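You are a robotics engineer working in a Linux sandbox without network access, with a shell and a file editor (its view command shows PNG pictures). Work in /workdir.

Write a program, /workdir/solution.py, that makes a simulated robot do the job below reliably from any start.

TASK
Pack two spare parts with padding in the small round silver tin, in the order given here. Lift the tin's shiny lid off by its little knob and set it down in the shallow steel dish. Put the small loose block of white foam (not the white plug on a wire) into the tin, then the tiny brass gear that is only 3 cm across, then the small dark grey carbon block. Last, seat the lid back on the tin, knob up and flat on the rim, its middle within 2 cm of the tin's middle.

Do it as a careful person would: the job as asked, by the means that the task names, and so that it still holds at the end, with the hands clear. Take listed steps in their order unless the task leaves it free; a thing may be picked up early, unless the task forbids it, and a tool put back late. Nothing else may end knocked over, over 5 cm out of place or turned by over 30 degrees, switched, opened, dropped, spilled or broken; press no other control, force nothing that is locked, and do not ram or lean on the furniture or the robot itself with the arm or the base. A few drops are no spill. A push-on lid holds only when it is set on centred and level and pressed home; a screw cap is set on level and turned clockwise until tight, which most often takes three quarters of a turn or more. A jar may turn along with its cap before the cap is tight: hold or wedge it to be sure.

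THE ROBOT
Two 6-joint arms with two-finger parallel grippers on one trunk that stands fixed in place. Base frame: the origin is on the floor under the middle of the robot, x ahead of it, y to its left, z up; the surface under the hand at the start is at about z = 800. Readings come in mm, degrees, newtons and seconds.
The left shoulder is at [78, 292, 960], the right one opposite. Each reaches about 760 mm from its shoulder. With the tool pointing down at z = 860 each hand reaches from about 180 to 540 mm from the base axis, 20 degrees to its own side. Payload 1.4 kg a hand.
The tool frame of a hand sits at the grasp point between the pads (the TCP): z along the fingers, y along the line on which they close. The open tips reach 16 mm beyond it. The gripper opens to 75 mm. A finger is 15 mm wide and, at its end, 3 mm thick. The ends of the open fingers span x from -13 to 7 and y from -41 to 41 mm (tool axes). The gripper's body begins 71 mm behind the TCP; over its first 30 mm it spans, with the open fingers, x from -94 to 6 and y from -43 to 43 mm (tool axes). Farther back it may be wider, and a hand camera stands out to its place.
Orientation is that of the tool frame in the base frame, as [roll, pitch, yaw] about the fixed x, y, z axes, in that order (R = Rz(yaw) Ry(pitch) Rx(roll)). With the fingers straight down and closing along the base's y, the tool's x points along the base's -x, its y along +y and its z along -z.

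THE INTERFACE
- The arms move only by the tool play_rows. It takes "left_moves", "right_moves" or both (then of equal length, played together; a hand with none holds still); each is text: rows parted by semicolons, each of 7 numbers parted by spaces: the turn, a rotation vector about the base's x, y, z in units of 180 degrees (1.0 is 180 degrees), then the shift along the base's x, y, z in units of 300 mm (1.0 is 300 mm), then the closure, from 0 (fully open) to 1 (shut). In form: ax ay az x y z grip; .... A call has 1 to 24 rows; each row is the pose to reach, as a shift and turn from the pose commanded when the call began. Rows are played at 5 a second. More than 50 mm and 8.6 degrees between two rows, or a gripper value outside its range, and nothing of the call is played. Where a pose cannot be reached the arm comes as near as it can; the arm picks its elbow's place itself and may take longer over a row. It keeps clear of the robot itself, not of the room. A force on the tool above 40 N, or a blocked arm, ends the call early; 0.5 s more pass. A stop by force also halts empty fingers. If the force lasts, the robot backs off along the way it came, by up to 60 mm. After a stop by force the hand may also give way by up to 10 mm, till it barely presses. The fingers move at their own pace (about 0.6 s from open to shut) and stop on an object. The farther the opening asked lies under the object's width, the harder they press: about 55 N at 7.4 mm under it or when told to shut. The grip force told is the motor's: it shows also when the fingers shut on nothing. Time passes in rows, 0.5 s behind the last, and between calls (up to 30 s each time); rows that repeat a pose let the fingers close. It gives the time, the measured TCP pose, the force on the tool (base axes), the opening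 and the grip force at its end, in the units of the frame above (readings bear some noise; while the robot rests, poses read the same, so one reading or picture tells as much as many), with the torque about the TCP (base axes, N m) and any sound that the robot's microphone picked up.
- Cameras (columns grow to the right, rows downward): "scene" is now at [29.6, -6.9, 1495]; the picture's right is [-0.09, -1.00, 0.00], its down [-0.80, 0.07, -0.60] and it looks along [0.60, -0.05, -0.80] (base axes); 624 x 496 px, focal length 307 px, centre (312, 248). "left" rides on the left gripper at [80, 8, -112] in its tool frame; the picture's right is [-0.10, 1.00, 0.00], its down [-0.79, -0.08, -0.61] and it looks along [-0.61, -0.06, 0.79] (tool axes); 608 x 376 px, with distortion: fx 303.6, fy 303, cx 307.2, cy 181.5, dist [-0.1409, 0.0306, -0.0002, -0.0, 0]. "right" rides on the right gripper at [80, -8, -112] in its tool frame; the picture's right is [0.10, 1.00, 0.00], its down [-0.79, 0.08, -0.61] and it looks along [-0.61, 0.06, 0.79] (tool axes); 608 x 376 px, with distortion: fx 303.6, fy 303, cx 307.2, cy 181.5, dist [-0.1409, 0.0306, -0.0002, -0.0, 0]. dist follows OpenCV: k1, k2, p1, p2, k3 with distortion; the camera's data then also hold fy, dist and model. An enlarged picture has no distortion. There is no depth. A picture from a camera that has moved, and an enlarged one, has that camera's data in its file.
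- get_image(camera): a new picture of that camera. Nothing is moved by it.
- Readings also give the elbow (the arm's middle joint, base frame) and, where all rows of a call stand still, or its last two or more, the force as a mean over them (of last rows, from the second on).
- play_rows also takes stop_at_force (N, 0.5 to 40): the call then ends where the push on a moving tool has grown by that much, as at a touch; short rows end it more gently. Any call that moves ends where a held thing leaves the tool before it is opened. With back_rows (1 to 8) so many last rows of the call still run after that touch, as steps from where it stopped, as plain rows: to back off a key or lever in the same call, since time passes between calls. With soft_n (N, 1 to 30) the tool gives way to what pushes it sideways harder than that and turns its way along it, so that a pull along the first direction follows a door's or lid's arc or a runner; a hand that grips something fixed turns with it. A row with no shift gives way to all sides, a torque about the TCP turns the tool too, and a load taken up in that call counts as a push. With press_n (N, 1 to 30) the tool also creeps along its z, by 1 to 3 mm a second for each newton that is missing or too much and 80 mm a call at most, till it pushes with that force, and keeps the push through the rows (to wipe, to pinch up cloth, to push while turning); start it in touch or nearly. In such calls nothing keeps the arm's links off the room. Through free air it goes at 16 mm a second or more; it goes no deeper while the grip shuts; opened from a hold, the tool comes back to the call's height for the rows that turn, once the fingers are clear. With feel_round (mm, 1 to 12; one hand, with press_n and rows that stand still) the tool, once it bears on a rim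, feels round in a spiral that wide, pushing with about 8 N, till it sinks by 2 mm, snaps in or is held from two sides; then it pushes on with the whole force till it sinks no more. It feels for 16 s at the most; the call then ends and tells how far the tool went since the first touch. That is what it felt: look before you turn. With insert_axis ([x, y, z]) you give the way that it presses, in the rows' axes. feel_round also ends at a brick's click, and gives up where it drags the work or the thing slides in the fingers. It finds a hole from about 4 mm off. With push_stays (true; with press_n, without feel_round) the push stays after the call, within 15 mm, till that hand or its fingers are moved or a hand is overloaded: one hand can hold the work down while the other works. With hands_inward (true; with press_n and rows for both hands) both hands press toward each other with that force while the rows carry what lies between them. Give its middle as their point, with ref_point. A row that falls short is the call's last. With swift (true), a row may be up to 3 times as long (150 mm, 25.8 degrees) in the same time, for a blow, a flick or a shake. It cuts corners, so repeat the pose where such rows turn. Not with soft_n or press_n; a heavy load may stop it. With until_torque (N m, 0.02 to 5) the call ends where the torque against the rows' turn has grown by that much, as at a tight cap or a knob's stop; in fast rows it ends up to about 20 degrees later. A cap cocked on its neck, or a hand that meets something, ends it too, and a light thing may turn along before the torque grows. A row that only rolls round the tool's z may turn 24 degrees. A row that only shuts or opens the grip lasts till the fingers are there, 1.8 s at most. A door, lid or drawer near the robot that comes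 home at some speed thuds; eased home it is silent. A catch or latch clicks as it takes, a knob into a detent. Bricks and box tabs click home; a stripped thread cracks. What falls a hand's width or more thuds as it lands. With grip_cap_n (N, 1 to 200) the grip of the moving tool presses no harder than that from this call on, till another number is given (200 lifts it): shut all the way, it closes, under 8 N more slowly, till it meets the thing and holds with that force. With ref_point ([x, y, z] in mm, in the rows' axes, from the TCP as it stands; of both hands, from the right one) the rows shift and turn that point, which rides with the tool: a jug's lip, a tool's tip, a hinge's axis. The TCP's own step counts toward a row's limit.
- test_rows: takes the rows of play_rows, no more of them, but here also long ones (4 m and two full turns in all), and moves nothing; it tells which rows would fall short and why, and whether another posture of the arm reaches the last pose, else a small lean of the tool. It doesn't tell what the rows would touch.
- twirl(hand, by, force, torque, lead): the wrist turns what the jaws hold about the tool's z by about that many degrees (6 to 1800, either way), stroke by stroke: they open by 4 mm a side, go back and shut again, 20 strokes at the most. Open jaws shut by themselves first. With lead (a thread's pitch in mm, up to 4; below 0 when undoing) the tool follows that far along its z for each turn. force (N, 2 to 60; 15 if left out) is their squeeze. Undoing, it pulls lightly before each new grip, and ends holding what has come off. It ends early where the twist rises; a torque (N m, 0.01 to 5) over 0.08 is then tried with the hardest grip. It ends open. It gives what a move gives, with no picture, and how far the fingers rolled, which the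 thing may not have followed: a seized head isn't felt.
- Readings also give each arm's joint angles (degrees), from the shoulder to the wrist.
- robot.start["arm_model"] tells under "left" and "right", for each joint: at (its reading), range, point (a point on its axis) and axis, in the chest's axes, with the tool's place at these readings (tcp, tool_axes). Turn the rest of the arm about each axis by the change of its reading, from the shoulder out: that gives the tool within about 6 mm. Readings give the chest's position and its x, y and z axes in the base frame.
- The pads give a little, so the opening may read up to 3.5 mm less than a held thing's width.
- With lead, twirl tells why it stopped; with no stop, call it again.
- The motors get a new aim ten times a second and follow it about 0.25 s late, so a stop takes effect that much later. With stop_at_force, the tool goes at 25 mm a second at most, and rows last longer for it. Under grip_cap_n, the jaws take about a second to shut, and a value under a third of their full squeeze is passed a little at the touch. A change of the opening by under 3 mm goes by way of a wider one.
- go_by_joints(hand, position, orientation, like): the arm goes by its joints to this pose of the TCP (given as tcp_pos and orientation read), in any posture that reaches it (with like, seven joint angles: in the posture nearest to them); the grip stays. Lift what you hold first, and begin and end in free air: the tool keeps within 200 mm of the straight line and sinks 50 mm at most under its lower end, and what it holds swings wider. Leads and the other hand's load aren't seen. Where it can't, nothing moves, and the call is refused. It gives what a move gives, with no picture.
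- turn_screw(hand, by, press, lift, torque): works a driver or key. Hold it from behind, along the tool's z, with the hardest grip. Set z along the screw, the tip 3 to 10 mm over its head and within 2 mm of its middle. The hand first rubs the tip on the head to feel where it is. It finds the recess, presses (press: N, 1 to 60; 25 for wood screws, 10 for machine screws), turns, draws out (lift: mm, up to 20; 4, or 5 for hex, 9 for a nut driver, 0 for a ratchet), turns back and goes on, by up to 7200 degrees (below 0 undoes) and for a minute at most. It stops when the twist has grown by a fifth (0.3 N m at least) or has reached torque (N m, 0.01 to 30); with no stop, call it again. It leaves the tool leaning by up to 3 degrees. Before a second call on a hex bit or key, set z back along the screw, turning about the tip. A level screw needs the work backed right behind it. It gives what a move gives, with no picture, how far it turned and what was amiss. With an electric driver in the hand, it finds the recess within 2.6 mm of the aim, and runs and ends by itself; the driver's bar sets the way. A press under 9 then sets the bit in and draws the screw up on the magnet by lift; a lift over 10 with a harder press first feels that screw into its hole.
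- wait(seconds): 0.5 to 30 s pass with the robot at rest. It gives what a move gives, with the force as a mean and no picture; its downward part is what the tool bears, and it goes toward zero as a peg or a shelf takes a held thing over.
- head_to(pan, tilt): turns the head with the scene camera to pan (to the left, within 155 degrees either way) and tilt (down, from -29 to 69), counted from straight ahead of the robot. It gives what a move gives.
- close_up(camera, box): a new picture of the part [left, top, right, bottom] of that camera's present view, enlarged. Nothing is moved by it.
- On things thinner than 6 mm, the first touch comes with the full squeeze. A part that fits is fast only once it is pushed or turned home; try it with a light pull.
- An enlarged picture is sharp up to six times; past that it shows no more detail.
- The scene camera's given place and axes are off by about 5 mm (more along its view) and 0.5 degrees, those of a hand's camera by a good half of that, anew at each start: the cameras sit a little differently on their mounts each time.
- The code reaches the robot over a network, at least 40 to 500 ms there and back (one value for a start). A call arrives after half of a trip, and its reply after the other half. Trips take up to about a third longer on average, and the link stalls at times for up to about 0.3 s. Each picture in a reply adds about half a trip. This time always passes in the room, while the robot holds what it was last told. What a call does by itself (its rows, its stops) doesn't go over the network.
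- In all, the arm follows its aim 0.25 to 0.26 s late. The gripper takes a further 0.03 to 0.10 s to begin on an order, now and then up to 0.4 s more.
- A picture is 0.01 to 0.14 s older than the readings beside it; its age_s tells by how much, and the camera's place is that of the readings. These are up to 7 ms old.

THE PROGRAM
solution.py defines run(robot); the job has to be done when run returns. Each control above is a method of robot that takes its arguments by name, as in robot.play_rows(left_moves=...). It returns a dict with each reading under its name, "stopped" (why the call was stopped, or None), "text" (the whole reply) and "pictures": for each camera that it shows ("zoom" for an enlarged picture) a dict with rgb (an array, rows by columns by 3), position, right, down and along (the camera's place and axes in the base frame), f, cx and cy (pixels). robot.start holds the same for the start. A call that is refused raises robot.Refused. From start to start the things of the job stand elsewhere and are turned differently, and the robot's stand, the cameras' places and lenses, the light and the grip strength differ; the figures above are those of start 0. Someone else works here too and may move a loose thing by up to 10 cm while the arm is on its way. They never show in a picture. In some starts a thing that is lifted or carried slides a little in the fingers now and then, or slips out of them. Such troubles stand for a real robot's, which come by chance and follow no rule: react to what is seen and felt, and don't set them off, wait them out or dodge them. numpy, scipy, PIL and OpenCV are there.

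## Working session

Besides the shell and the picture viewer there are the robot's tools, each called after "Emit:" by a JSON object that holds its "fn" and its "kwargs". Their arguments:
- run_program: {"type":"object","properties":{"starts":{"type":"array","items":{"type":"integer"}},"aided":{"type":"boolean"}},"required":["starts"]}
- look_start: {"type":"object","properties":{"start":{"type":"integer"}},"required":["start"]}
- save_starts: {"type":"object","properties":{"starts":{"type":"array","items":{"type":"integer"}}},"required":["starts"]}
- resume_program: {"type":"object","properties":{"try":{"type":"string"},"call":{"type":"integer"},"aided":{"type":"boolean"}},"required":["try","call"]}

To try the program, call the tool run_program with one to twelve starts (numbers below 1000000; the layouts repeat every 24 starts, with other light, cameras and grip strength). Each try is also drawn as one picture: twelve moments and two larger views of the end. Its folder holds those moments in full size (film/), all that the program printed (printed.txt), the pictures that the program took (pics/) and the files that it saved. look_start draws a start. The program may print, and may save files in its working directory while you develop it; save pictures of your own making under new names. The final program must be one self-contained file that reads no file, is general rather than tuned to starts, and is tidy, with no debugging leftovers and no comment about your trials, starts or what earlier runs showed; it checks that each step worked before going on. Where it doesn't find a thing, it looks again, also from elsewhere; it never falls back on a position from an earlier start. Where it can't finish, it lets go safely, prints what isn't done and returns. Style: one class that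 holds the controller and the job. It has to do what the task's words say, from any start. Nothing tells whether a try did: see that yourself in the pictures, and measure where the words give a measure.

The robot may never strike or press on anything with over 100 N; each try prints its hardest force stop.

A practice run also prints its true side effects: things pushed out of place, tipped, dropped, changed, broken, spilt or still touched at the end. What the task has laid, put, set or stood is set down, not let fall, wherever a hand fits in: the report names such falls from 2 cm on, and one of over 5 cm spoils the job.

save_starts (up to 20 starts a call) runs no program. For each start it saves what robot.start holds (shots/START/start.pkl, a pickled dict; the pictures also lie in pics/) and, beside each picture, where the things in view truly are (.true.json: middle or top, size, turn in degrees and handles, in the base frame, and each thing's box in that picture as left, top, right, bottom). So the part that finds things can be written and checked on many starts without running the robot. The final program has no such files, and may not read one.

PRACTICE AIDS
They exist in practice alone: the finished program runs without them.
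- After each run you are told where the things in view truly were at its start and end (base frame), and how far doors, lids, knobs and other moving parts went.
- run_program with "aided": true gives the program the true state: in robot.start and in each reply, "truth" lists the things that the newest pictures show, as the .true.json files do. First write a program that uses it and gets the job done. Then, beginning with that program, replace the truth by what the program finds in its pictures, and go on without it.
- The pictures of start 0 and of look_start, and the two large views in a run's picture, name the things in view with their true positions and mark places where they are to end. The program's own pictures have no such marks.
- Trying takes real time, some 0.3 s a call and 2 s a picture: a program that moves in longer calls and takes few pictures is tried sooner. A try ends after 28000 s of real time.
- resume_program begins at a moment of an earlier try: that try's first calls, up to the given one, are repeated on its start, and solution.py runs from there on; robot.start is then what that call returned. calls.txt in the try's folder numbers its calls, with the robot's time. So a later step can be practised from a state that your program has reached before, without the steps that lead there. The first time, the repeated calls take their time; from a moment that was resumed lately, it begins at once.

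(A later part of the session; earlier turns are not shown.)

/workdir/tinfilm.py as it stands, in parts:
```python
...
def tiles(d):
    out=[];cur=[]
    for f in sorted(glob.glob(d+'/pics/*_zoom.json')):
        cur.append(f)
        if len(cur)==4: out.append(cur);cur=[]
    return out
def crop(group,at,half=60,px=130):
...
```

View /workdir/v/tin_a.png

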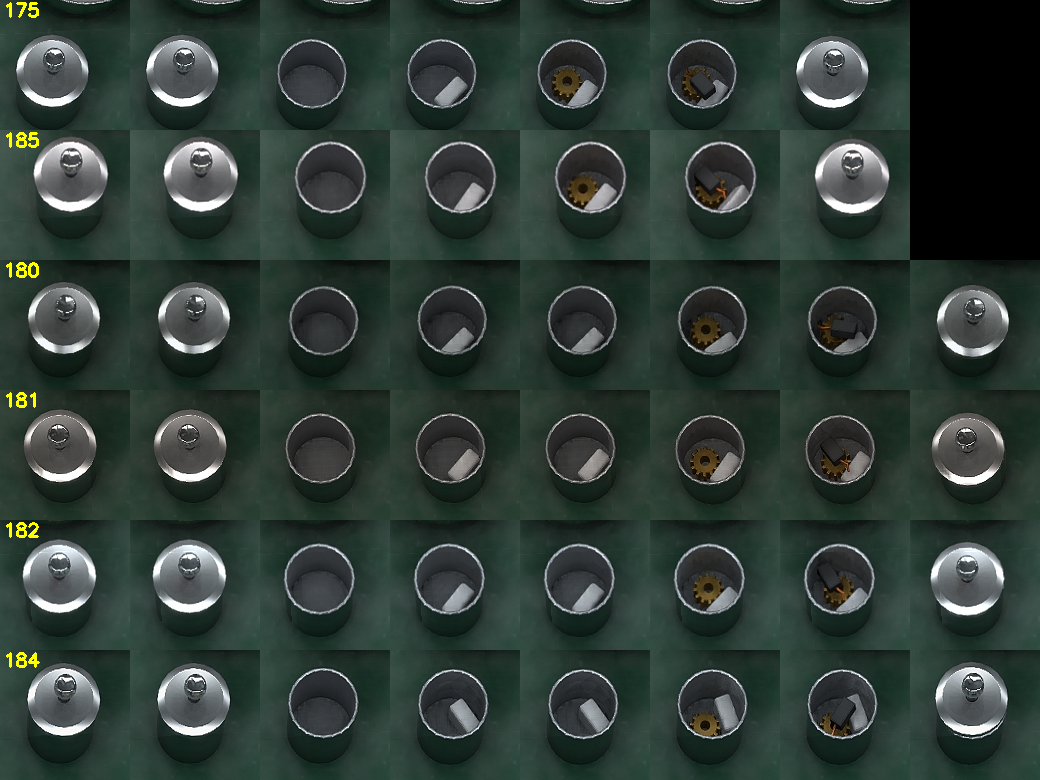

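View /workdir/v/gear_a.png

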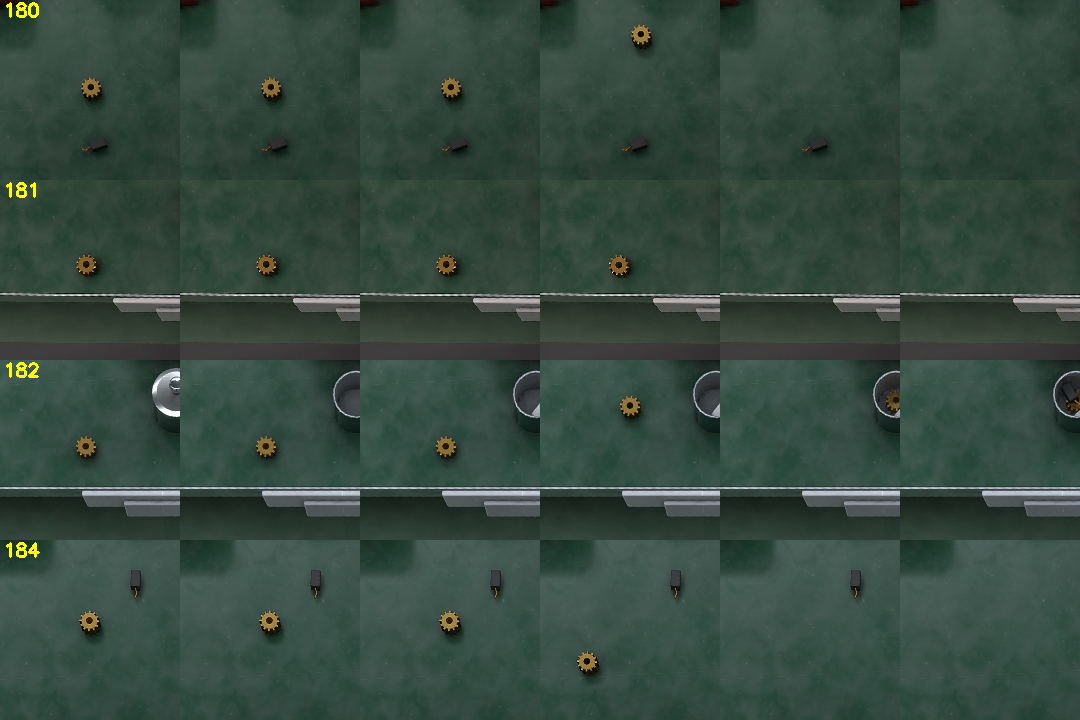

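Emit:
{"fn": "run_program", "kwargs": {"starts": [187,188,189,190,191,192,193,194,195,196,197,198]}}

```text
start 187: the program ran to its end; ended at 396 s after 174 calls; force stops 0; side effects: none; picture: runs/037_start187/film.png
truly, at the start (base frame, mm): plug middle [460.0, 0.0, 853.0], turned -180.0 degrees; steel parts dish middle [600.0, -30.0, 821.0], turned 180.0 degrees; foam piece middle [425.0, -139.0, 809.0]; dross tin middle [460.0, 0.0, 820.0], turned -180.0 degrees; brass pinion middle [541.0, 208.0, 806.0], turned -48.0 degrees; carbon brush middle [489.0, 96.0, 804.0], turned -50.0 degrees; output shaft middle [446.0, -212.0, 850.0], turned to -0.0 degrees (shut -2.0, open 2.0); worm gearbox middle [467.0, -269.0, 859.0], turned -164.0 degrees; output shaft middle [569.0, -276.0, 850.0], turned to -0.0 degrees (shut -2.0, open 2.0); worm gearbox middle [625.0, -207.0, 859.0], turned -178.0 degrees; worm gearbox middle [463.0, -453.0, 859.0], turned -80.0 degrees; worm gearbox middle [591.0, -333.0, 859.0], turned -162.0 degrees; output shaft middle [464.0, -457.0, 850.0], turned to 0.0 degrees (shut -2.0, open 2.0)
truly, at the end (base frame, mm): plug middle [459.0, -1.0, 853.0], turned -179.0 degrees; steel parts dish middle [600.0, -30.0, 821.0], turned -180.0 degrees; foam piece middle [451.0, -12.0, 813.0]; dross tin middle [460.0, 0.0, 820.0], turned 179.0 degrees; brass pinion middle [468.0, 7.0, 810.0], turned -149.0 degrees; carbon brush middle [462.0, -3.0, 824.0], turned -80.0 degrees; worm gearbox middle [467.0, -269.0, 859.0], turned -164.0 degrees; output shaft middle [446.0, -212.0, 850.0], turned to -0.0 degrees (shut -2.0, open 2.0); output shaft middle [382.0, -511.0, 850.0], turned to -0.0 degrees (shut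 -2.0, open 2.0); worm gearbox middle [463.0, -453.0, 859.0], turned -80.0 degrees; output shaft middle [464.0, -457.0, 850.0], turned to 0.0 degrees (shut -2.0, open 2.0); worm gearbox middle [371.0, -571.0, 859.0], turned 166.0 degrees; output shaft middle [569.0, -276.0, 850.0], turned to -0.0 degrees (shut -2.0, open 2.0); worm gearbox middle [591.0, -333.0, 859.0], turned -162.0 degrees; gear motor middle [495.0, -576.0, 922.0], turned -172.0 degrees; worm gearbox middle [625.0, -207.0, 859.0], turned -178.0 degrees
truly, parts that move: output shaft turns from -2 (shut) to 2 (open) degrees: -0 at the start, -0 to -0 on the way, -0 at the end; output shaft turns from -2 (shut) to 2 (open) degrees: -0 at the start, -0 to -0 on the way, -0 at the end; output shaft turns from -2 (shut) to 2 (open) degrees: 0 at the start, 0 to 0 on the way, 0 at the end; output shaft turns from -2 (shut) to 2 (open) degrees: -0 at the start, -0 to -0 on the way, -0 at the end; output shaft turns from -2 (shut) to 2 (open) degrees: -0 at the start, -0 to -0 on the way, -0 at the end; output shaft turns from -2 (shut) to 2 (open) degrees: -0 at the start, -0 to -0 on the way, -0 at the end; output shaft turns from -2 (shut) to 2 (open) degrees: -0 at the start, -0 to -0 on the way, -0 at the end
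The foam, the gear and the carbon block are in the tin, and the lid is on.

start 188: the program ran to its end; ended at 343 s after 174 calls; force stops 0; side effects: none; picture: runs/037_start188/film.png
truly, at the start (base frame, mm): plug middle [360.0, -50.0, 853.0], turned -180.0 degrees; steel parts dish middle [500.0, -80.0, 821.0], turned 180.0 degrees; foam piece middle [325.0, -189.0, 809.0]; dross tin middle [360.0, -50.0, 820.0], turned -180.0 degrees; brass pinion middle [261.0, 135.0, 806.0], turned -16.0 degrees; carbon brush middle [321.0, 172.0, 804.0], turned -153.0 degrees; output shaft middle [346.0, -262.0, 850.0], turned to -0.0 degrees (shut -2.0, open 2.0); worm gearbox middle [367.0, -319.0, 859.0], turned -164.0 degrees; output shaft middle [519.0, -196.0, 850.0], turned to -0.0 degrees (shut -2.0, open 2.0); output shaft middle [469.0, -326.0, 850.0], turned to -0.0 degrees (shut -2.0, open 2.0); worm gearbox middle [525.0, -257.0, 859.0], turned -178.0 degrees; worm gearbox middle [491.0, -383.0, 859.0], turned -162.0 degrees; white connector middle [576.0, -182.0, 808.0], turned -108.0 degrees; shaft sleeve middle [593.0, 297.0, 820.0], turned -71.0 degrees; worm gearbox middle [363.0, -503.0, 859.0], turned -80.0 degrees; output shaft middle [364.0, -507.0, 850.0], turned to 0.0 degrees (shut -2.0, open 2.0)
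truly, at the end (base frame, mm): plug middle [360.0, -49.0, 853.0], turned 180.0 degrees; steel parts dish middle [500.0, -80.0, 821.0], turned 180.0 degrees; foam piece middle [373.0, -36.0, 813.0]; dross tin middle [361.0, -49.0, 820.0], turned -180.0 degrees; brass pinion middle [356.0, -56.0, 810.0], turned 49.0 degrees; carbon brush middle [358.0, -55.0, 823.0], turned -142.0 degrees; worm gearbox middle [367.0, -319.0, 859.0], turned -164.0 degrees; output shaft middle [346.0, -262.0, 850.0], turned to -0.0 degrees (shut -2.0, open 2.0); worm gearbox middle [363.0, -503.0, 859.0], turned -80.0 degrees; output shaft middle [364.0, -507.0, 850.0], turned to 0.0 degrees (shut -2.0, open 2.0); output shaft middle [469.0, -326.0, 850.0], turned to -0.0 degrees (shut -2.0, open 2.0); output shaft middle [282.0, -561.0, 850.0], turned to -0.0 degrees (shut -2.0, open 2.0); worm gearbox middle [491.0, -383.0, 859.0], turned -162.0 degrees; worm gearbox middle [525.0, -257.0, 859.0], turned -178.0 degrees; worm gearbox middle [271.0, -621.0, 859.0], turned 166.0 degrees; output shaft middle [519.0, -196.0, 850.0], turned to -0.0 degrees (shut -2.0, open 2.0)
truly, parts that move: output shaft turns from -2 (shut) to 2 (open) degrees: -0 at the start, -0 to -0 on the way, -0 at the end; output shaft turns from -2 (shut) to 2 (open) degrees: -0 at the start, -0 to -0 on the way, -0 at the end; output shaft turns from -2 (shut) to 2 (open) degrees: -0 at the start, -0 to -0 on the way, -0 at the end; output shaft turns from -2 (shut) to 2 (open) degrees: 0 at the start, 0 to 0 on the way, 0 at the end; output shaft turns from -2 (shut) to 2 (open) degrees: -0 at the start, -0 to -0 on the way, -0 at the end; output shaft turns from -2 (shut) to 2 (open) degrees: -0 at the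 start, -0 to -0 on the way, -0 at the end; output shaft turns from -2 (shut) to 2 (open) degrees: -0 at the start, -0 to -0 on the way, -0 at the end
The foam, the gear and the carbon block are in the tin, and the lid is on.

start 189: the program ran to its end; ended at 415 s after 187 calls; force stops 0; side effects: none; picture: runs/037_start189/film.png
truly, at the start (base frame, mm): plug middle [410.0, 0.0, 853.0], turned 180.0 degrees; steel parts dish middle [550.0, -30.0, 821.0], turned 180.0 degrees; foam piece middle [375.0, -139.0, 809.0]; dross tin middle [410.0, 0.0, 820.0], turned 180.0 degrees; brass pinion middle [353.0, 229.0, 806.0], turned 87.0 degrees; carbon brush middle [541.0, 149.0, 804.0], turned 130.0 degrees; output shaft middle [396.0, -212.0, 850.0], turned to -0.0 degrees (shut -2.0, open 2.0); worm gearbox middle [416.0, -269.0, 859.0], turned -164.0 degrees; output shaft middle [518.0, -276.0, 850.0], turned to -0.0 degrees (shut -2.0, open 2.0); output shaft middle [569.0, -146.0, 850.0], turned to -0.0 degrees (shut -2.0, open 2.0); worm gearbox middle [575.0, -207.0, 859.0], turned -178.0 degrees; worm gearbox middle [541.0, -333.0, 859.0], turned -162.0 degrees; worm gearbox middle [413.0, -454.0, 859.0], turned -80.0 degrees; output shaft middle [414.0, -457.0, 850.0], turned to 0.0 degrees (shut -2.0, open 2.0); white connector middle [626.0, -132.0, 808.0], turned -108.0 degrees; shaft sleeve middle [644.0, 347.0, 820.0], turned -71.0 degrees
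truly, at the end (base frame, mm): plug middle [408.0, 0.0, 853.0], turned -176.0 degrees; steel parts dish middle [550.0, -30.0, 821.0], turned 180.0 degrees; foam piece middle [399.0, -13.0, 813.0]; dross tin middle [409.0, 1.0, 820.0], turned 177.0 degrees; brass pinion middle [412.0, 7.0, 810.0], turned 151.0 degrees; carbon brush middle [408.0, 0.0, 824.0], turned -124.0 degrees; worm gearbox middle [416.0, -269.0, 859.0], turned -164.0 degrees; output shaft middle [396.0, -212.0, 850.0], turned to -0.0 degrees (shut -2.0, open 2.0); worm gearbox middle [413.0, -454.0, 859.0], turned -80.0 degrees; output shaft middle [332.0, -511.0, 850.0], turned to -0.0 degrees (shut -2.0, open 2.0); output shaft middle [414.0, -457.0, 850.0], turned to 0.0 degrees (shut -2.0, open 2.0); worm gearbox middle [321.0, -571.0, 859.0], turned 166.0 degrees; output shaft middle [518.0, -276.0, 850.0], turned to -0.0 degrees (shut -2.0, open 2.0); worm gearbox middle [541.0, -333.0, 859.0], turned -162.0 degrees; gear motor middle [444.0, -577.0, 922.0], turned -172.0 degrees; worm gearbox middle [575.0, -207.0, 859.0], turned -178.0 degrees
truly, parts that move: output shaft turns from -2 (shut) to 2 (open) degrees: -0 at the start, -0 to -0 on the way, -0 at the end; output shaft turns from -2 (shut) to 2 (open) degrees: -0 at the start, -0 to -0 on the way, -0 at the end; output shaft turns from -2 (shut) to 2 (open) degrees: -0 at the start, -0 to -0 on the way, -0 at the end; output shaft turns from -2 (shut) to 2 (open) degrees: 0 at the start, 0 to 0 on the way, 0 at the end; output shaft turns from -2 (shut) to 2 (open) degrees: -0 at the start, -0 to -0 on the way, -0 at the end; output shaft turns from -2 (shut) to 2 (open) degrees: -0 at the start, -0 to -0 on the way, -0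 at the end; output shaft turns from -2 (shut) to 2 (open) degrees: -0 at the start, -0 to -0 on the way, -0 at the end
The foam, the gear and the carbon block are in the tin, and the lid is on.

start 190: the program ran to its end; ended at 373 s after 178 calls; force stops 0; side effects: none; picture: runs/037_start190/film.png
truly, at the start (base frame, mm): plug middle [360.0, -50.0, 853.0], turned 180.0 degrees; steel parts dish middle [496.0, -59.0, 821.0], turned -89.0 degrees; foam piece middle [325.0, -189.0, 809.0]; dross tin middle [360.0, -50.0, 820.0], turned 180.0 degrees; brass pinion middle [401.0, 70.0, 806.0], turned 98.0 degrees; carbon brush middle [447.0, 150.0, 804.0], turned -65.0 degrees; output shaft middle [346.0, -262.0, 850.0], turned to -0.0 degrees (shut -2.0, open 2.0); worm gearbox middle [366.0, -319.0, 859.0], turned -164.0 degrees; output shaft middle [519.0, -196.0, 850.0], turned to -0.0 degrees (shut -2.0, open 2.0); output shaft middle [468.0, -326.0, 850.0], turned to -0.0 degrees (shut -2.0, open 2.0); worm gearbox middle [525.0, -257.0, 859.0], turned -178.0 degrees; worm gearbox middle [491.0, -383.0, 859.0], turned -162.0 degrees; white connector middle [576.0, -182.0, 808.0], turned -108.0 degrees; worm gearbox middle [363.0, -504.0, 859.0], turned -80.0 degrees; output shaft middle [364.0, -507.0, 850.0], turned to 0.0 degrees (shut -2.0, open 2.0); worm gearbox middle [671.0, -247.0, 859.0], turned 168.0 degrees
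truly, at the end (base frame, mm): plug middle [360.0, -51.0, 853.0], turned 179.0 degrees; steel parts dish middle [496.0, -59.0, 821.0], turned -89.0 degrees; foam piece middle [348.0, -61.0, 813.0]; dross tin middle [362.0, -51.0, 820.0], turned 177.0 degrees; brass pinion middle [368.0, -49.0, 810.0], turned 95.0 degrees; carbon brush middle [365.0, -57.0, 820.0], turned -80.0 degrees; worm gearbox middle [366.0, -319.0, 859.0], turned -164.0 degrees; output shaft middle [346.0, -262.0, 850.0], turned to -0.0 degrees (shut -2.0, open 2.0); worm gearbox middle [363.0, -504.0, 859.0], turned -80.0 degrees; output shaft middle [364.0, -507.0, 850.0], turned to 0.0 degrees (shut -2.0, open 2.0); output shaft middle [468.0, -326.0, 850.0], turned to -0.0 degrees (shut -2.0, open 2.0); worm gearbox middle [491.0, -383.0, 859.0], turned -162.0 degrees; output shaft middle [282.0, -561.0, 850.0], turned to -0.0 degrees (shut -2.0, open 2.0); worm gearbox middle [525.0, -257.0, 859.0], turned -178.0 degrees; worm gearbox middle [271.0, -621.0, 859.0], turned 166.0 degrees; output shaft middle [519.0, -196.0, 850.0], turned to -0.0 degrees (shut -2.0, open 2.0)
truly, parts that move: output shaft turns from -2 (shut) to 2 (open) degrees: -0 at the start, -0 to -0 on the way, -0 at the end; output shaft turns from -2 (shut) to 2 (open) degrees: -0 at the start, -0 to -0 on the way, -0 at the end; output shaft turns from -2 (shut) to 2 (open) degrees: -0 at the start, -0 to -0 on the way, -0 at the end; output shaft turns from -2 (shut) to 2 (open) degrees: 0 at the start, 0 to 0 on the way, 0 at the end; output shaft turns from -2 (shut) to 2 (open) degrees: -0 at the start, -0 to -0 on the way, -0 at the end; output shaft turns from -2 (shut) to 2 (open) degrees: -0 at the start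, -0 to -0 on the way, -0 at the end
The foam, the gear and the carbon block are in the tin, and the lid is on.

start 191: the program ran to its end; ended at 368 s after 196 calls; force stops 0; side effects: none; picture: runs/037_start191/film.png
truly, at the start (base frame, mm): plug middle [410.0, 0.0, 853.0], turned 180.0 degrees; steel parts dish middle [550.0, -30.0, 821.0], turned 180.0 degrees; foam piece middle [375.0, -139.0, 809.0]; dross tin middle [410.0, 0.0, 820.0], turned 180.0 degrees; brass pinion middle [474.0, 185.0, 806.0], turned 151.0 degrees; carbon brush middle [442.0, 126.0, 804.0], turned 176.0 degrees; output shaft middle [396.0, -212.0, 850.0], turned to -0.0 degrees (shut -2.0, open 2.0); worm gearbox middle [416.0, -269.0, 859.0], turned -164.0 degrees; output shaft middle [518.0, -276.0, 850.0], turned to -0.0 degrees (shut -2.0, open 2.0); output shaft middle [569.0, -146.0, 850.0], turned to -0.0 degrees (shut -2.0, open 2.0); worm gearbox middle [575.0, -207.0, 859.0], turned -178.0 degrees; worm gearbox middle [541.0, -333.0, 859.0], turned -162.0 degrees; worm gearbox middle [413.0, -454.0, 859.0], turned -80.0 degrees; output shaft middle [414.0, -457.0, 850.0], turned to 0.0 degrees (shut -2.0, open 2.0); white connector middle [626.0, -132.0, 808.0], turned -108.0 degrees
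truly, at the end (base frame, mm): plug middle [409.0, 1.0, 853.0], turned -176.0 degrees; steel parts dish middle [550.0, -30.0, 821.0], turned 180.0 degrees; foam piece middle [397.0, -12.0, 813.0]; dross tin middle [410.0, 0.0, 820.0], turned 180.0 degrees; brass pinion middle [415.0, 3.0, 810.0], turned -143.0 degrees; carbon brush middle [412.0, 1.0, 823.0], turned -148.0 degrees; worm gearbox middle [416.0, -269.0, 859.0], turned -164.0 degrees; output shaft middle [332.0, -511.0, 850.0], turned to -0.0 degrees (shut -2.0, open 2.0); worm gearbox middle [413.0, -454.0, 859.0], turned -80.0 degrees; output shaft middle [414.0, -457.0, 850.0], turned to 0.0 degrees (shut -2.0, open 2.0); output shaft middle [396.0, -212.0, 850.0], turned to -0.0 degrees (shut -2.0, open 2.0); worm gearbox middle [321.0, -571.0, 859.0], turned 166.0 degrees; output shaft middle [518.0, -276.0, 850.0], turned to -0.0 degrees (shut -2.0, open 2.0); worm gearbox middle [541.0, -333.0, 859.0], turned -162.0 degrees; gear motor middle [444.0, -577.0, 922.0], turned -172.0 degrees; worm gearbox middle [575.0, -207.0, 859.0], turned -178.0 degrees
truly, parts that move: output shaft turns from -2 (shut) to 2 (open) degrees: -0 at the start, -0 to -0 on the way, -0 at the end; output shaft turns from -2 (shut) to 2 (open) degrees: -0 at the start, -0 to -0 on the way, -0 at the end; output shaft turns from -2 (shut) to 2 (open) degrees: -0 at the start, -0 to -0 on the way, -0 at the end; output shaft turns from -2 (shut) to 2 (open) degrees: 0 at the start, 0 to 0 on the way, 0 at the end; output shaft turns from -2 (shut) to 2 (open) degrees: -0 at the start, -0 to -0 on the way, -0 at the end; output shaft turns from -2 (shut) to 2 (open) degrees: -0 at the start, -0 to -0 on the way, -0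 at the end; output shaft turns from -2 (shut) to 2 (open) degrees: -0 at the start, -0 to -0 on the way, -0 at the end
Setback: the lid slipped out of the fingers.
The foam, the gear and the carbon block are in the tin, and the lid is on.

start 192: the program ran to its end; ended at 414 s after 178 calls; force stops 0; side effects: none; picture: runs/037_start192/film.png
truly, at the start (base frame, mm): plug middle [410.0, 0.0, 853.0], turned -180.0 degrees; steel parts dish middle [550.0, -30.0, 821.0], turned 180.0 degrees; foam piece middle [375.0, -139.0, 809.0]; dross tin middle [410.0, 0.0, 820.0], turned -180.0 degrees; brass pinion middle [381.0, 223.0, 806.0], turned 38.0 degrees; carbon brush middle [499.0, 203.0, 804.0], turned -120.0 degrees; output shaft middle [396.0, -212.0, 850.0], turned to -0.0 degrees (shut -2.0, open 2.0); worm gearbox middle [417.0, -269.0, 859.0], turned -164.0 degrees; output shaft middle [519.0, -276.0, 850.0], turned to -0.0 degrees (shut -2.0, open 2.0); output shaft middle [569.0, -146.0, 850.0], turned to -0.0 degrees (shut -2.0, open 2.0); worm gearbox middle [575.0, -207.0, 859.0], turned -178.0 degrees; worm gearbox middle [541.0, -333.0, 859.0], turned -162.0 degrees; worm gearbox middle [413.0, -453.0, 859.0], turned -80.0 degrees; output shaft middle [414.0, -457.0, 850.0], turned to 0.0 degrees (shut -2.0, open 2.0); white connector middle [626.0, -132.0, 808.0], turned -108.0 degrees
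truly, at the end (base frame, mm): plug middle [408.0, -1.0, 853.0], turned -176.0 degrees; steel parts dish middle [550.0, -30.0, 821.0], turned 180.0 degrees; foam piece middle [400.0, -15.0, 813.0]; dross tin middle [410.0, 0.0, 820.0], turned -180.0 degrees; brass pinion middle [412.0, 6.0, 810.0], turned 100.0 degrees; carbon brush middle [412.0, -3.0, 824.0], turned -128.0 degrees; worm gearbox middle [417.0, -269.0, 859.0], turned -164.0 degrees; worm gearbox middle [413.0, -453.0, 859.0], turned -80.0 degrees; output shaft middle [332.0, -511.0, 850.0], turned to -0.0 degrees (shut -2.0, open 2.0); output shaft middle [414.0, -457.0, 850.0], turned to 0.0 degrees (shut -2.0, open 2.0); output shaft middle [396.0, -212.0, 850.0], turned to -0.0 degrees (shut -2.0, open 2.0); worm gearbox middle [321.0, -571.0, 859.0], turned 166.0 degrees; output shaft middle [519.0, -276.0, 850.0], turned to -0.0 degrees (shut -2.0, open 2.0); worm gearbox middle [541.0, -333.0, 859.0], turned -162.0 degrees; gear motor middle [445.0, -576.0, 922.0], turned -172.0 degrees; worm gearbox middle [575.0, -207.0, 859.0], turned -178.0 degrees
truly, parts that move: output shaft turns from -2 (shut) to 2 (open) degrees: -0 at the start, -0 to -0 on the way, -0 at the end; output shaft turns from -2 (shut) to 2 (open) degrees: -0 at the start, -0 to -0 on the way, -0 at the end; output shaft turns from -2 (shut) to 2 (open) degrees: -0 at the start, -0 to -0 on the way, -0 at the end; output shaft turns from -2 (shut) to 2 (open) degrees: 0 at the start, 0 to 0 on the way, 0 at the end; output shaft turns from -2 (shut) to 2 (open) degrees: -0 at the start, -0 to -0 on the way, -0 at the end; output shaft turns from -2 (shut) to 2 (open) degrees: -0 at the start, -0 to -0 on the way,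 -0 at the end; output shaft turns from -2 (shut) to 2 (open) degrees: -0 at the start, -0 to -0 on the way, -0 at the end
The foam, the gear and the carbon block are in the tin, and the lid is on.

start 193: the program ran to its end; ended at 432 s after 191 calls; force stops 0; side effects: none; picture: runs/037_start193/film.png
truly, at the start (base frame, mm): plug middle [410.0, -50.0, 853.0], turned 180.0 degrees; steel parts dish middle [550.0, -80.0, 821.0], turned 180.0 degrees; foam piece middle [375.0, -189.0, 809.0]; dross tin middle [410.0, -50.0, 820.0], turned 180.0 degrees; brass pinion middle [338.0, -30.0, 806.0], turned 153.0 degrees; carbon brush middle [508.0, 72.0, 804.0], turned 44.0 degrees; output shaft middle [396.0, -262.0, 850.0], turned to -0.0 degrees (shut -2.0, open 2.0); worm gearbox middle [416.0, -319.0, 859.0], turned -164.0 degrees; output shaft middle [569.0, -196.0, 850.0], turned to -0.0 degrees (shut -2.0, open 2.0); worm gearbox middle [575.0, -257.0, 859.0], turned -178.0 degrees; worm gearbox middle [541.0, -383.0, 859.0], turned -162.0 degrees; shaft sleeve middle [644.0, 297.0, 820.0], turned -71.0 degrees; worm gearbox middle [413.0, -504.0, 859.0], turned -80.0 degrees; shaft sleeve middle [645.0, 362.0, 820.0], turned -93.0 degrees; white connector middle [626.0, -182.0, 808.0], turned -108.0 degrees; output shaft middle [414.0, -507.0, 850.0], turned to 0.0 degrees (shut -2.0, open 2.0)
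truly, at the end (base frame, mm): plug middle [409.0, -51.0, 853.0], turned 179.0 degrees; steel parts dish middle [550.0, -80.0, 821.0], turned -180.0 degrees; foam piece middle [399.0, -60.0, 813.0]; dross tin middle [411.0, -50.0, 820.0], turned 180.0 degrees; carbon brush middle [415.0, -47.0, 823.0], turned 35.0 degrees; worm gearbox middle [416.0, -319.0, 859.0], turned -164.0 degrees; output shaft middle [396.0, -262.0, 850.0], turned to -0.0 degrees (shut -2.0, open 2.0); worm gearbox middle [413.0, -504.0, 859.0], turned -80.0 degrees; output shaft middle [414.0, -507.0, 850.0], turned to 0.0 degrees (shut -2.0, open 2.0); output shaft middle [332.0, -561.0, 850.0], turned to -0.0 degrees (shut -2.0, open 2.0); output shaft middle [518.0, -326.0, 850.0], turned to -0.0 degrees (shut -2.0, open 2.0); worm gearbox middle [541.0, -383.0, 859.0], turned -162.0 degrees; worm gearbox middle [321.0, -621.0, 859.0], turned 166.0 degrees; worm gearbox middle [575.0, -257.0, 859.0], turned -178.0 degrees; output shaft middle [569.0, -196.0, 850.0], turned to -0.0 degrees (shut -2.0, open 2.0); gear motor middle [444.0, -627.0, 922.0], turned -172.0 degrees
truly, parts that move: output shaft turns from -2 (shut) to 2 (open) degrees: -0 at the start, -0 to -0 on the way, -0 at the end; output shaft turns from -2 (shut) to 2 (open) degrees: -0 at the start, -0 to -0 on the way, -0 at the end; output shaft turns from -2 (shut) to 2 (open) degrees: 0 at the start, 0 to 0 on the way, 0 at the end; output shaft turns from -2 (shut) to 2 (open) degrees: -0 at the start, -0 to -0 on the way, -0 at the end; output shaft turns from -2 (shut) to 2 (open) degrees: -0 at the start, -0 to -0 on the way, -0 at the end; output shaft turns from -2 (shut) to 2 (open) degrees: -0 at the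 start, -0 to -0 on the way, -0 at the end; output shaft turns from -2 (shut) to 2 (open) degrees: -0 at the start, -0 to -0 on the way, -0 at the end
Setback: the brass gear slipped out of the fingers.
The foam, the gear and the carbon block are in the tin, and the lid is on.

start 194: the program ran to its end; ended at 327 s after 177 calls; force stops 0; side effects: none; picture: runs/037_start194/film.png
truly, at the start (base frame, mm): plug middle [410.0, 0.0, 853.0], turned 180.0 degrees; steel parts dish middle [550.0, -30.0, 821.0], turned 180.0 degrees; foam piece middle [375.0, -139.0, 809.0]; dross tin middle [410.0, 0.0, 820.0], turned 180.0 degrees; brass pinion middle [335.0, 29.0, 806.0], turned -172.0 degrees; carbon brush middle [392.0, 216.0, 804.0], turned 118.0 degrees; output shaft middle [396.0, -212.0, 850.0], turned to -0.0 degrees (shut -2.0, open 2.0); worm gearbox middle [416.0, -269.0, 859.0], turned -164.0 degrees; output shaft middle [518.0, -276.0, 850.0], turned to -0.0 degrees (shut -2.0, open 2.0); output shaft middle [569.0, -146.0, 850.0], turned to -0.0 degrees (shut -2.0, open 2.0); worm gearbox middle [575.0, -207.0, 859.0], turned -178.0 degrees; worm gearbox middle [541.0, -333.0, 859.0], turned -162.0 degrees; worm gearbox middle [413.0, -454.0, 859.0], turned -80.0 degrees; output shaft middle [414.0, -457.0, 850.0], turned to 0.0 degrees (shut -2.0, open 2.0); output shaft middle [332.0, -511.0, 850.0], turned to -0.0 degrees (shut -2.0, open 2.0); white connector middle [626.0, -132.0, 808.0], turned -108.0 degrees
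truly, at the end (base frame, mm): plug middle [407.0, -1.0, 853.0], turned -176.0 degrees; steel parts dish middle [550.0, -30.0, 821.0], turned 180.0 degrees; foam piece middle [397.0, -9.0, 813.0]; dross tin middle [410.0, 0.0, 820.0], turned 180.0 degrees; brass pinion middle [420.0, 4.0, 810.0], turned -135.0 degrees; carbon brush middle [410.0, 0.0, 820.0], turned 139.0 degrees; worm gearbox middle [416.0, -269.0, 859.0], turned -164.0 degrees; output shaft middle [396.0, -212.0, 850.0], turned to -0.0 degrees (shut -2.0, open 2.0); worm gearbox middle [413.0, -454.0, 859.0], turned -80.0 degrees; output shaft middle [414.0, -457.0, 850.0], turned to 0.0 degrees (shut -2.0, open 2.0); output shaft middle [332.0, -511.0, 850.0], turned to -0.0 degrees (shut -2.0, open 2.0); output shaft middle [518.0, -276.0, 850.0], turned to -0.0 degrees (shut -2.0, open 2.0); worm gearbox middle [321.0, -571.0, 859.0], turned 166.0 degrees; worm gearbox middle [541.0, -333.0, 859.0], turned -162.0 degrees; gear motor middle [444.0, -577.0, 922.0], turned -172.0 degrees; worm gearbox middle [575.0, -207.0, 859.0], turned -178.0 degrees
truly, parts that move: output shaft turns from -2 (shut) to 2 (open) degrees: -0 at the start, -0 to -0 on the way, -0 at the end; output shaft turns from -2 (shut) to 2 (open) degrees: -0 at the start, -0 to -0 on the way, -0 at the end; output shaft turns from -2 (shut) to 2 (open) degrees: -0 at the start, -0 to -0 on the way, -0 at the end; output shaft turns from -2 (shut) to 2 (open) degrees: 0 at the start, 0 to 0 on the way, 0 at the end; output shaft turns from -2 (shut) to 2 (open) degrees: -0 at the start, -0 to -0 on the way, -0 at the end; output shaft turns from -2 (shut) to 2 (open) degrees: -0 at the start, -0 to -0 on the way, -0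 at the end; output shaft turns from -2 (shut) to 2 (open) degrees: -0 at the start, -0 to -0 on the way, -0 at the end
The foam, the gear and the carbon block are in the tin, and the lid is on.

start 195: the program ran to its end; ended at 370 s after 175 calls; force stops 0; side effects: none; picture: runs/037_start195/film.png
truly, at the start (base frame, mm): plug middle [410.0, 0.0, 853.0], turned 180.0 degrees; steel parts dish middle [550.0, -30.0, 821.0], turned 180.0 degrees; foam piece middle [375.0, -139.0, 809.0]; dross tin middle [410.0, 0.0, 820.0], turned 180.0 degrees; brass pinion middle [459.0, 160.0, 806.0], turned -142.0 degrees; carbon brush middle [532.0, 177.0, 804.0], turned 172.0 degrees; output shaft middle [396.0, -212.0, 850.0], turned to -0.0 degrees (shut -2.0, open 2.0); worm gearbox middle [416.0, -269.0, 859.0], turned -164.0 degrees; output shaft middle [518.0, -276.0, 850.0], turned to -0.0 degrees (shut -2.0, open 2.0); output shaft middle [569.0, -146.0, 850.0], turned to -0.0 degrees (shut -2.0, open 2.0); worm gearbox middle [575.0, -207.0, 859.0], turned -178.0 degrees; worm gearbox middle [541.0, -333.0, 859.0], turned -162.0 degrees; worm gearbox middle [413.0, -454.0, 859.0], turned -80.0 degrees; output shaft middle [414.0, -457.0, 850.0], turned to 0.0 degrees (shut -2.0, open 2.0); white connector middle [626.0, -132.0, 808.0], turned -108.0 degrees; output shaft middle [332.0, -511.0, 850.0], turned to -0.0 degrees (shut -2.0, open 2.0)
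truly, at the end (base frame, mm): plug middle [408.0, -2.0, 853.0], turned -175.0 degrees; steel parts dish middle [550.0, -30.0, 821.0], turned 180.0 degrees; foam piece middle [398.0, -12.0, 813.0]; dross tin middle [410.0, -1.0, 820.0], turned 179.0 degrees; brass pinion middle [412.0, 5.0, 810.0], turned -65.0 degrees; carbon brush middle [406.0, 2.0, 820.0], turned 137.0 degrees; worm gearbox middle [416.0, -269.0, 859.0], turned -164.0 degrees; output shaft middle [396.0, -212.0, 850.0], turned to -0.0 degrees (shut -2.0, open 2.0); worm gearbox middle [413.0, -454.0, 859.0], turned -80.0 degrees; output shaft middle [414.0, -457.0, 850.0], turned to 0.0 degrees (shut -2.0, open 2.0); output shaft middle [332.0, -511.0, 850.0], turned to -0.0 degrees (shut -2.0, open 2.0); output shaft middle [518.0, -276.0, 850.0], turned to -0.0 degrees (shut -2.0, open 2.0); worm gearbox middle [321.0, -571.0, 859.0], turned 166.0 degrees; worm gearbox middle [541.0, -333.0, 859.0], turned -162.0 degrees; gear motor middle [444.0, -577.0, 922.0], turned -172.0 degrees; worm gearbox middle [575.0, -207.0, 859.0], turned -178.0 degrees
truly, parts that move: output shaft turns from -2 (shut) to 2 (open) degrees: -0 at the start, -0 to -0 on the way, -0 at the end; output shaft turns from -2 (shut) to 2 (open) degrees: -0 at the start, -0 to -0 on the way, -0 at the end; output shaft turns from -2 (shut) to 2 (open) degrees: -0 at the start, -0 to -0 on the way, -0 at the end; output shaft turns from -2 (shut) to 2 (open) degrees: 0 at the start, 0 to 0 on the way, 0 at the end; output shaft turns from -2 (shut) to 2 (open) degrees: -0 at the start, -0 to -0 on the way, -0 at the end; output shaft turns from -2 (shut) to 2 (open) degrees: -0 at the start, -0 to -0 on the way, -0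 at the end; output shaft turns from -2 (shut) to 2 (open) degrees: -0 at the start, -0 to -0 on the way, -0 at the end
The foam, the gear and the carbon block are in the tin, and the lid is on.

start 196: the program ran to its end; ended at 406 s after 181 calls; force stops 0; side effects: none; picture: runs/037_start196/film.png
truly, at the start (base frame, mm): plug middle [410.0, 0.0, 853.0], turned -180.0 degrees; steel parts dish middle [550.0, -30.0, 821.0], turned 180.0 degrees; foam piece middle [375.0, -139.0, 809.0]; dross tin middle [410.0, 0.0, 820.0], turned -180.0 degrees; brass pinion middle [450.0, 169.0, 806.0], turned 133.0 degrees; carbon brush middle [523.0, 71.0, 804.0], turned 0.0 degrees; worm gearbox middle [417.0, -269.0, 859.0], turned -164.0 degrees; output shaft middle [396.0, -212.0, 850.0], turned to -0.0 degrees (shut -2.0, open 2.0); worm gearbox middle [413.0, -453.0, 859.0], turned -80.0 degrees; output shaft middle [414.0, -457.0, 850.0], turned to 0.0 degrees (shut -2.0, open 2.0); output shaft middle [332.0, -511.0, 850.0], turned to -0.0 degrees (shut -2.0, open 2.0); output shaft middle [519.0, -276.0, 850.0], turned to -0.0 degrees (shut -2.0, open 2.0); worm gearbox middle [541.0, -333.0, 859.0], turned -162.0 degrees; shaft sleeve middle [643.0, 347.0, 820.0], turned -71.0 degrees; worm gearbox middle [321.0, -571.0, 859.0], turned 166.0 degrees; worm gearbox middle [575.0, -207.0, 859.0], turned -178.0 degrees
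truly, at the end (base frame, mm): plug middle [409.0, -2.0, 853.0], turned -180.0 degrees; steel parts dish middle [550.0, -30.0, 821.0], turned -180.0 degrees; foam piece middle [417.0, 14.0, 813.0]; dross tin middle [411.0, 1.0, 820.0], turned 180.0 degrees; carbon brush middle [413.0, 1.0, 824.0], turned 50.0 degrees; worm gearbox middle [417.0, -269.0, 859.0], turned -164.0 degrees; worm gearbox middle [413.0, -453.0, 859.0], turned -80.0 degrees; output shaft middle [332.0, -511.0, 850.0], turned to -0.0 degrees (shut -2.0, open 2.0); output shaft middle [414.0, -457.0, 850.0], turned to 0.0 degrees (shut -2.0, open 2.0); output shaft middle [396.0, -212.0, 850.0], turned to -0.0 degrees (shut -2.0, open 2.0); worm gearbox middle [321.0, -571.0, 859.0], turned 166.0 degrees; output shaft middle [519.0, -276.0, 850.0], turned to -0.0 degrees (shut -2.0, open 2.0); worm gearbox middle [541.0, -333.0, 859.0], turned -162.0 degrees; gear motor middle [445.0, -576.0, 922.0], turned -172.0 degrees; worm gearbox middle [575.0, -207.0, 859.0], turned -178.0 degrees; output shaft middle [569.0, -146.0, 850.0], turned to -0.0 degrees (shut -2.0, open 2.0)
truly, parts that move: output shaft turns from -2 (shut) to 2 (open) degrees: -0 at the start, -0 to -0 on the way, -0 at the end; output shaft turns from -2 (shut) to 2 (open) degrees: 0 at the start, 0 to 0 on the way, 0 at the end; output shaft turns from -2 (shut) to 2 (open) degrees: -0 at the start, -0 to -0 on the way, -0 at the end; output shaft turns from -2 (shut) to 2 (open) degrees: -0 at the start, -0 to -0 on the way, -0 at the end; output shaft turns from -2 (shut) to 2 (open) degrees: -0 at the start, -0 to -0 on the way, -0 at the end; output shaft turns from -2 (shut) to 2 (open) degrees: -0 at the start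, -0 to -0 on the way, -0 at the end; output shaft turns from -2 (shut) to 2 (open) degrees: -0 at the start, -0 to -0 on the way, -0 at the end
The foam, the gear and the carbon block are in the tin, and the lid is on.

start 197: the program ran to its end; ended at 377 s after 179 calls; force stops 0; side effects: none; picture: runs/037_start197/film.png
truly, at the start (base frame, mm): plug middle [460.0, 0.0, 853.0], turned -180.0 degrees; steel parts dish middle [595.0, 3.0, 821.0], turned 84.0 degrees; foam piece middle [425.0, -139.0, 809.0]; dross tin middle [460.0, 0.0, 820.0], turned -180.0 degrees; brass pinion middle [392.0, 239.0, 806.0], turned -92.0 degrees; carbon brush middle [619.0, 190.0, 804.0], turned 61.0 degrees; output shaft middle [446.0, -212.0, 850.0], turned to -0.0 degrees (shut -2.0, open 2.0); worm gearbox middle [467.0, -269.0, 859.0], turned -164.0 degrees; output shaft middle [569.0, -276.0, 850.0], turned to -0.0 degrees (shut -2.0, open 2.0); output shaft middle [619.0, -146.0, 850.0], turned to -0.0 degrees (shut -2.0, open 2.0); worm gearbox middle [625.0, -207.0, 859.0], turned -178.0 degrees; worm gearbox middle [463.0, -453.0, 859.0], turned -80.0 degrees; worm gearbox middle [591.0, -333.0, 859.0], turned -162.0 degrees; output shaft middle [464.0, -457.0, 850.0], turned to 0.0 degrees (shut -2.0, open 2.0)
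truly, at the end (base frame, mm): plug middle [459.0, 2.0, 853.0], turned -166.0 degrees; steel parts dish middle [595.0, 3.0, 821.0], turned 84.0 degrees; foam piece middle [449.0, -13.0, 813.0]; dross tin middle [460.0, 0.0, 820.0], turned 180.0 degrees; carbon brush middle [461.0, 0.0, 823.0], turned -78.0 degrees; output shaft middle [382.0, -511.0, 850.0], turned to -0.0 degrees (shut -2.0, open 2.0); worm gearbox middle [467.0, -269.0, 859.0], turned -164.0 degrees; output shaft middle [446.0, -212.0, 850.0], turned to -0.0 degrees (shut -2.0, open 2.0); worm gearbox middle [463.0, -453.0, 859.0], turned -80.0 degrees; output shaft middle [464.0, -457.0, 850.0], turned to 0.0 degrees (shut -2.0, open 2.0); worm gearbox middle [371.0, -571.0, 859.0], turned 166.0 degrees; output shaft middle [569.0, -276.0, 850.0], turned to -0.0 degrees (shut -2.0, open 2.0); worm gearbox middle [591.0, -333.0, 859.0], turned -162.0 degrees; gear motor middle [495.0, -576.0, 922.0], turned -172.0 degrees; worm gearbox middle [625.0, -207.0, 859.0], turned -178.0 degrees; output shaft middle [619.0, -146.0, 850.0], turned to -0.0 degrees (shut -2.0, open 2.0)
truly, parts that move: output shaft turns from -2 (shut) to 2 (open) degrees: -0 at the start, -0 to -0 on the way, -0 at the end; output shaft turns from -2 (shut) to 2 (open) degrees: -0 at the start, -0 to -0 on the way, -0 at the end; output shaft turns from -2 (shut) to 2 (open) degrees: -0 at the start, -0 to -0 on the way, -0 at the end; output shaft turns from -2 (shut) to 2 (open) degrees: 0 at the start, 0 to 0 on the way, 0 at the end; output shaft turns from -2 (shut) to 2 (open) degrees: -0 at the start, -0 to -0 on the way, -0 at the end; output shaft turns from -2 (shut) to 2 (open) degrees: -0 at the start, -0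 to -0 on the way, -0 at the end; output shaft turns from -2 (shut) to 2 (open) degrees: -0 at the start, -0 to -0 on the way, -0 at the end; output shaft turns from -2 (shut) to 2 (open) degrees: -0 at the start, -0 to -0 on the way, -0 at the end
The foam, the gear and the carbon block are in the tin, and the lid is on.

start 198: the program ran to its end; ended at 402 s after 182 calls; force stops 0; side effects: none; picture: runs/037_start198/film.png
truly, at the start (base frame, mm): plug middle [410.0, 0.0, 853.0], turned 180.0 degrees; steel parts dish middle [550.0, -30.0, 821.0], turned 180.0 degrees; foam piece middle [375.0, -139.0, 809.0]; dross tin middle [410.0, 0.0, 820.0], turned 180.0 degrees; brass pinion middle [415.0, 91.0, 806.0], turned -178.0 degrees; carbon brush middle [585.0, 82.0, 804.0], turned 10.0 degrees; output shaft middle [396.0, -212.0, 850.0], turned to -0.0 degrees (shut -2.0, open 2.0); worm gearbox middle [416.0, -269.0, 859.0], turned -164.0 degrees; output shaft middle [518.0, -276.0, 850.0], turned to -0.0 degrees (shut -2.0, open 2.0); output shaft middle [569.0, -146.0, 850.0], turned to -0.0 degrees (shut -2.0, open 2.0); worm gearbox middle [575.0, -207.0, 859.0], turned -178.0 degrees; worm gearbox middle [541.0, -333.0, 859.0], turned -162.0 degrees; worm gearbox middle [413.0, -454.0, 859.0], turned -80.0 degrees; output shaft middle [414.0, -457.0, 850.0], turned to 0.0 degrees (shut -2.0, open 2.0); white connector middle [626.0, -132.0, 808.0], turned -108.0 degrees
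truly, at the end (base frame, mm): plug middle [410.0, -2.0, 853.0], turned -178.0 degrees; steel parts dish middle [550.0, -30.0, 821.0], turned 180.0 degrees; foam piece middle [399.0, -10.0, 813.0]; dross tin middle [411.0, 0.0, 820.0], turned -180.0 degrees; brass pinion middle [417.0, 4.0, 810.0], turned -171.0 degrees; carbon brush middle [411.0, -2.0, 824.0], turned -69.0 degrees; worm gearbox middle [416.0, -269.0, 859.0], turned -164.0 degrees; worm gearbox middle [413.0, -454.0, 859.0], turned -80.0 degrees; output shaft middle [396.0, -212.0, 850.0], turned to -0.0 degrees (shut -2.0, open 2.0); output shaft middle [332.0, -511.0, 850.0], turned to -0.0 degrees (shut -2.0, open 2.0); output shaft middle [414.0, -457.0, 850.0], turned to 0.0 degrees (shut -2.0, open 2.0); worm gearbox middle [321.0, -571.0, 859.0], turned 166.0 degrees; output shaft middle [518.0, -276.0, 850.0], turned to -0.0 degrees (shut -2.0, open 2.0); worm gearbox middle [541.0, -333.0, 859.0], turned -162.0 degrees; gear motor middle [444.0, -577.0, 922.0], turned -172.0 degrees; worm gearbox middle [575.0, -207.0, 859.0], turned -178.0 degrees
truly, parts that move: output shaft turns from -2 (shut) to 2 (open) degrees: -0 at the start, -0 to -0 on the way, -0 at the end; output shaft turns from -2 (shut) to 2 (open) degrees: -0 at the start, -0 to -0 on the way, -0 at the end; output shaft turns from -2 (shut) to 2 (open) degrees: -0 at the start, -0 to -0 on the way, -0 at the end; output shaft turns from -2 (shut) to 2 (open) degrees: 0 at the start, 0 to 0 on the way, 0 at the end; output shaft turns from -2 (shut) to 2 (open) degrees: -0 at the start, -0 to -0 on the way, -0 at the end; output shaft turns from -2 (shut) to 2 (open) degrees: -0 at the start, -0 to -0 on the way,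 -0 at the end; output shaft turns from -2 (shut) to 2 (open) degrees: -0 at the start, -0 to -0 on the way, -0 at the end
The foam, the gear and the carbon block are in the tin, and the lid is on.
```

```bash
cd /workdir && cmp solution.py core.py && cmp solution.py runs/037_start198/solution.py && echo same && python3 - <<'EOF'
from tinfilm import *
rows=[]
for n,(x,y) in {193:(410,-50),196:(410,0),197:(460,0)}.items():
    r=[crop(g,(x,y,835)) for g in tiles(f'runs/037_start{n}')][2:]
    cv2.putText(r[0],str(n),(3,16),0,.6,(0,255,255),2); rows.append(r)
for n,(x,y) in {191:(490,-15)}.items():
    r=[crop(g,(x,y,825),half=145) for g in tiles(f'runs/037_start{n}')][2:]
    cv2.putText(r[0],str(n),(3,16),0,.6,(0,255,255),2); rows.append(r)
n=max(map(len,rows))
cv2.imwrite('v/tin_b.png',np.vstack([np.hstack(r+[0*r[0]]*(n-len(r))) for r in rows]))
EOF
grep -H -E "Setback|Not done|While" runs/03[67]_*/printed.txt
```

```text
same
runs/036_start180/printed.txt:Setback: the brass gear is no longer where it was seen.
runs/036_start181/printed.txt:Setback: the brass gear slipped out of the fingers.
runs/036_start182/printed.txt:Setback: the brass gear is no longer where it was seen.
runs/036_start184/printed.txt:Setback: the brass gear is no longer where it was seen.
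runs/037_start191/printed.txt:Setback: the lid slipped out of the fingers.
runs/037_start193/printed.txt:Setback: the brass gear slipped out of the fingers.
```

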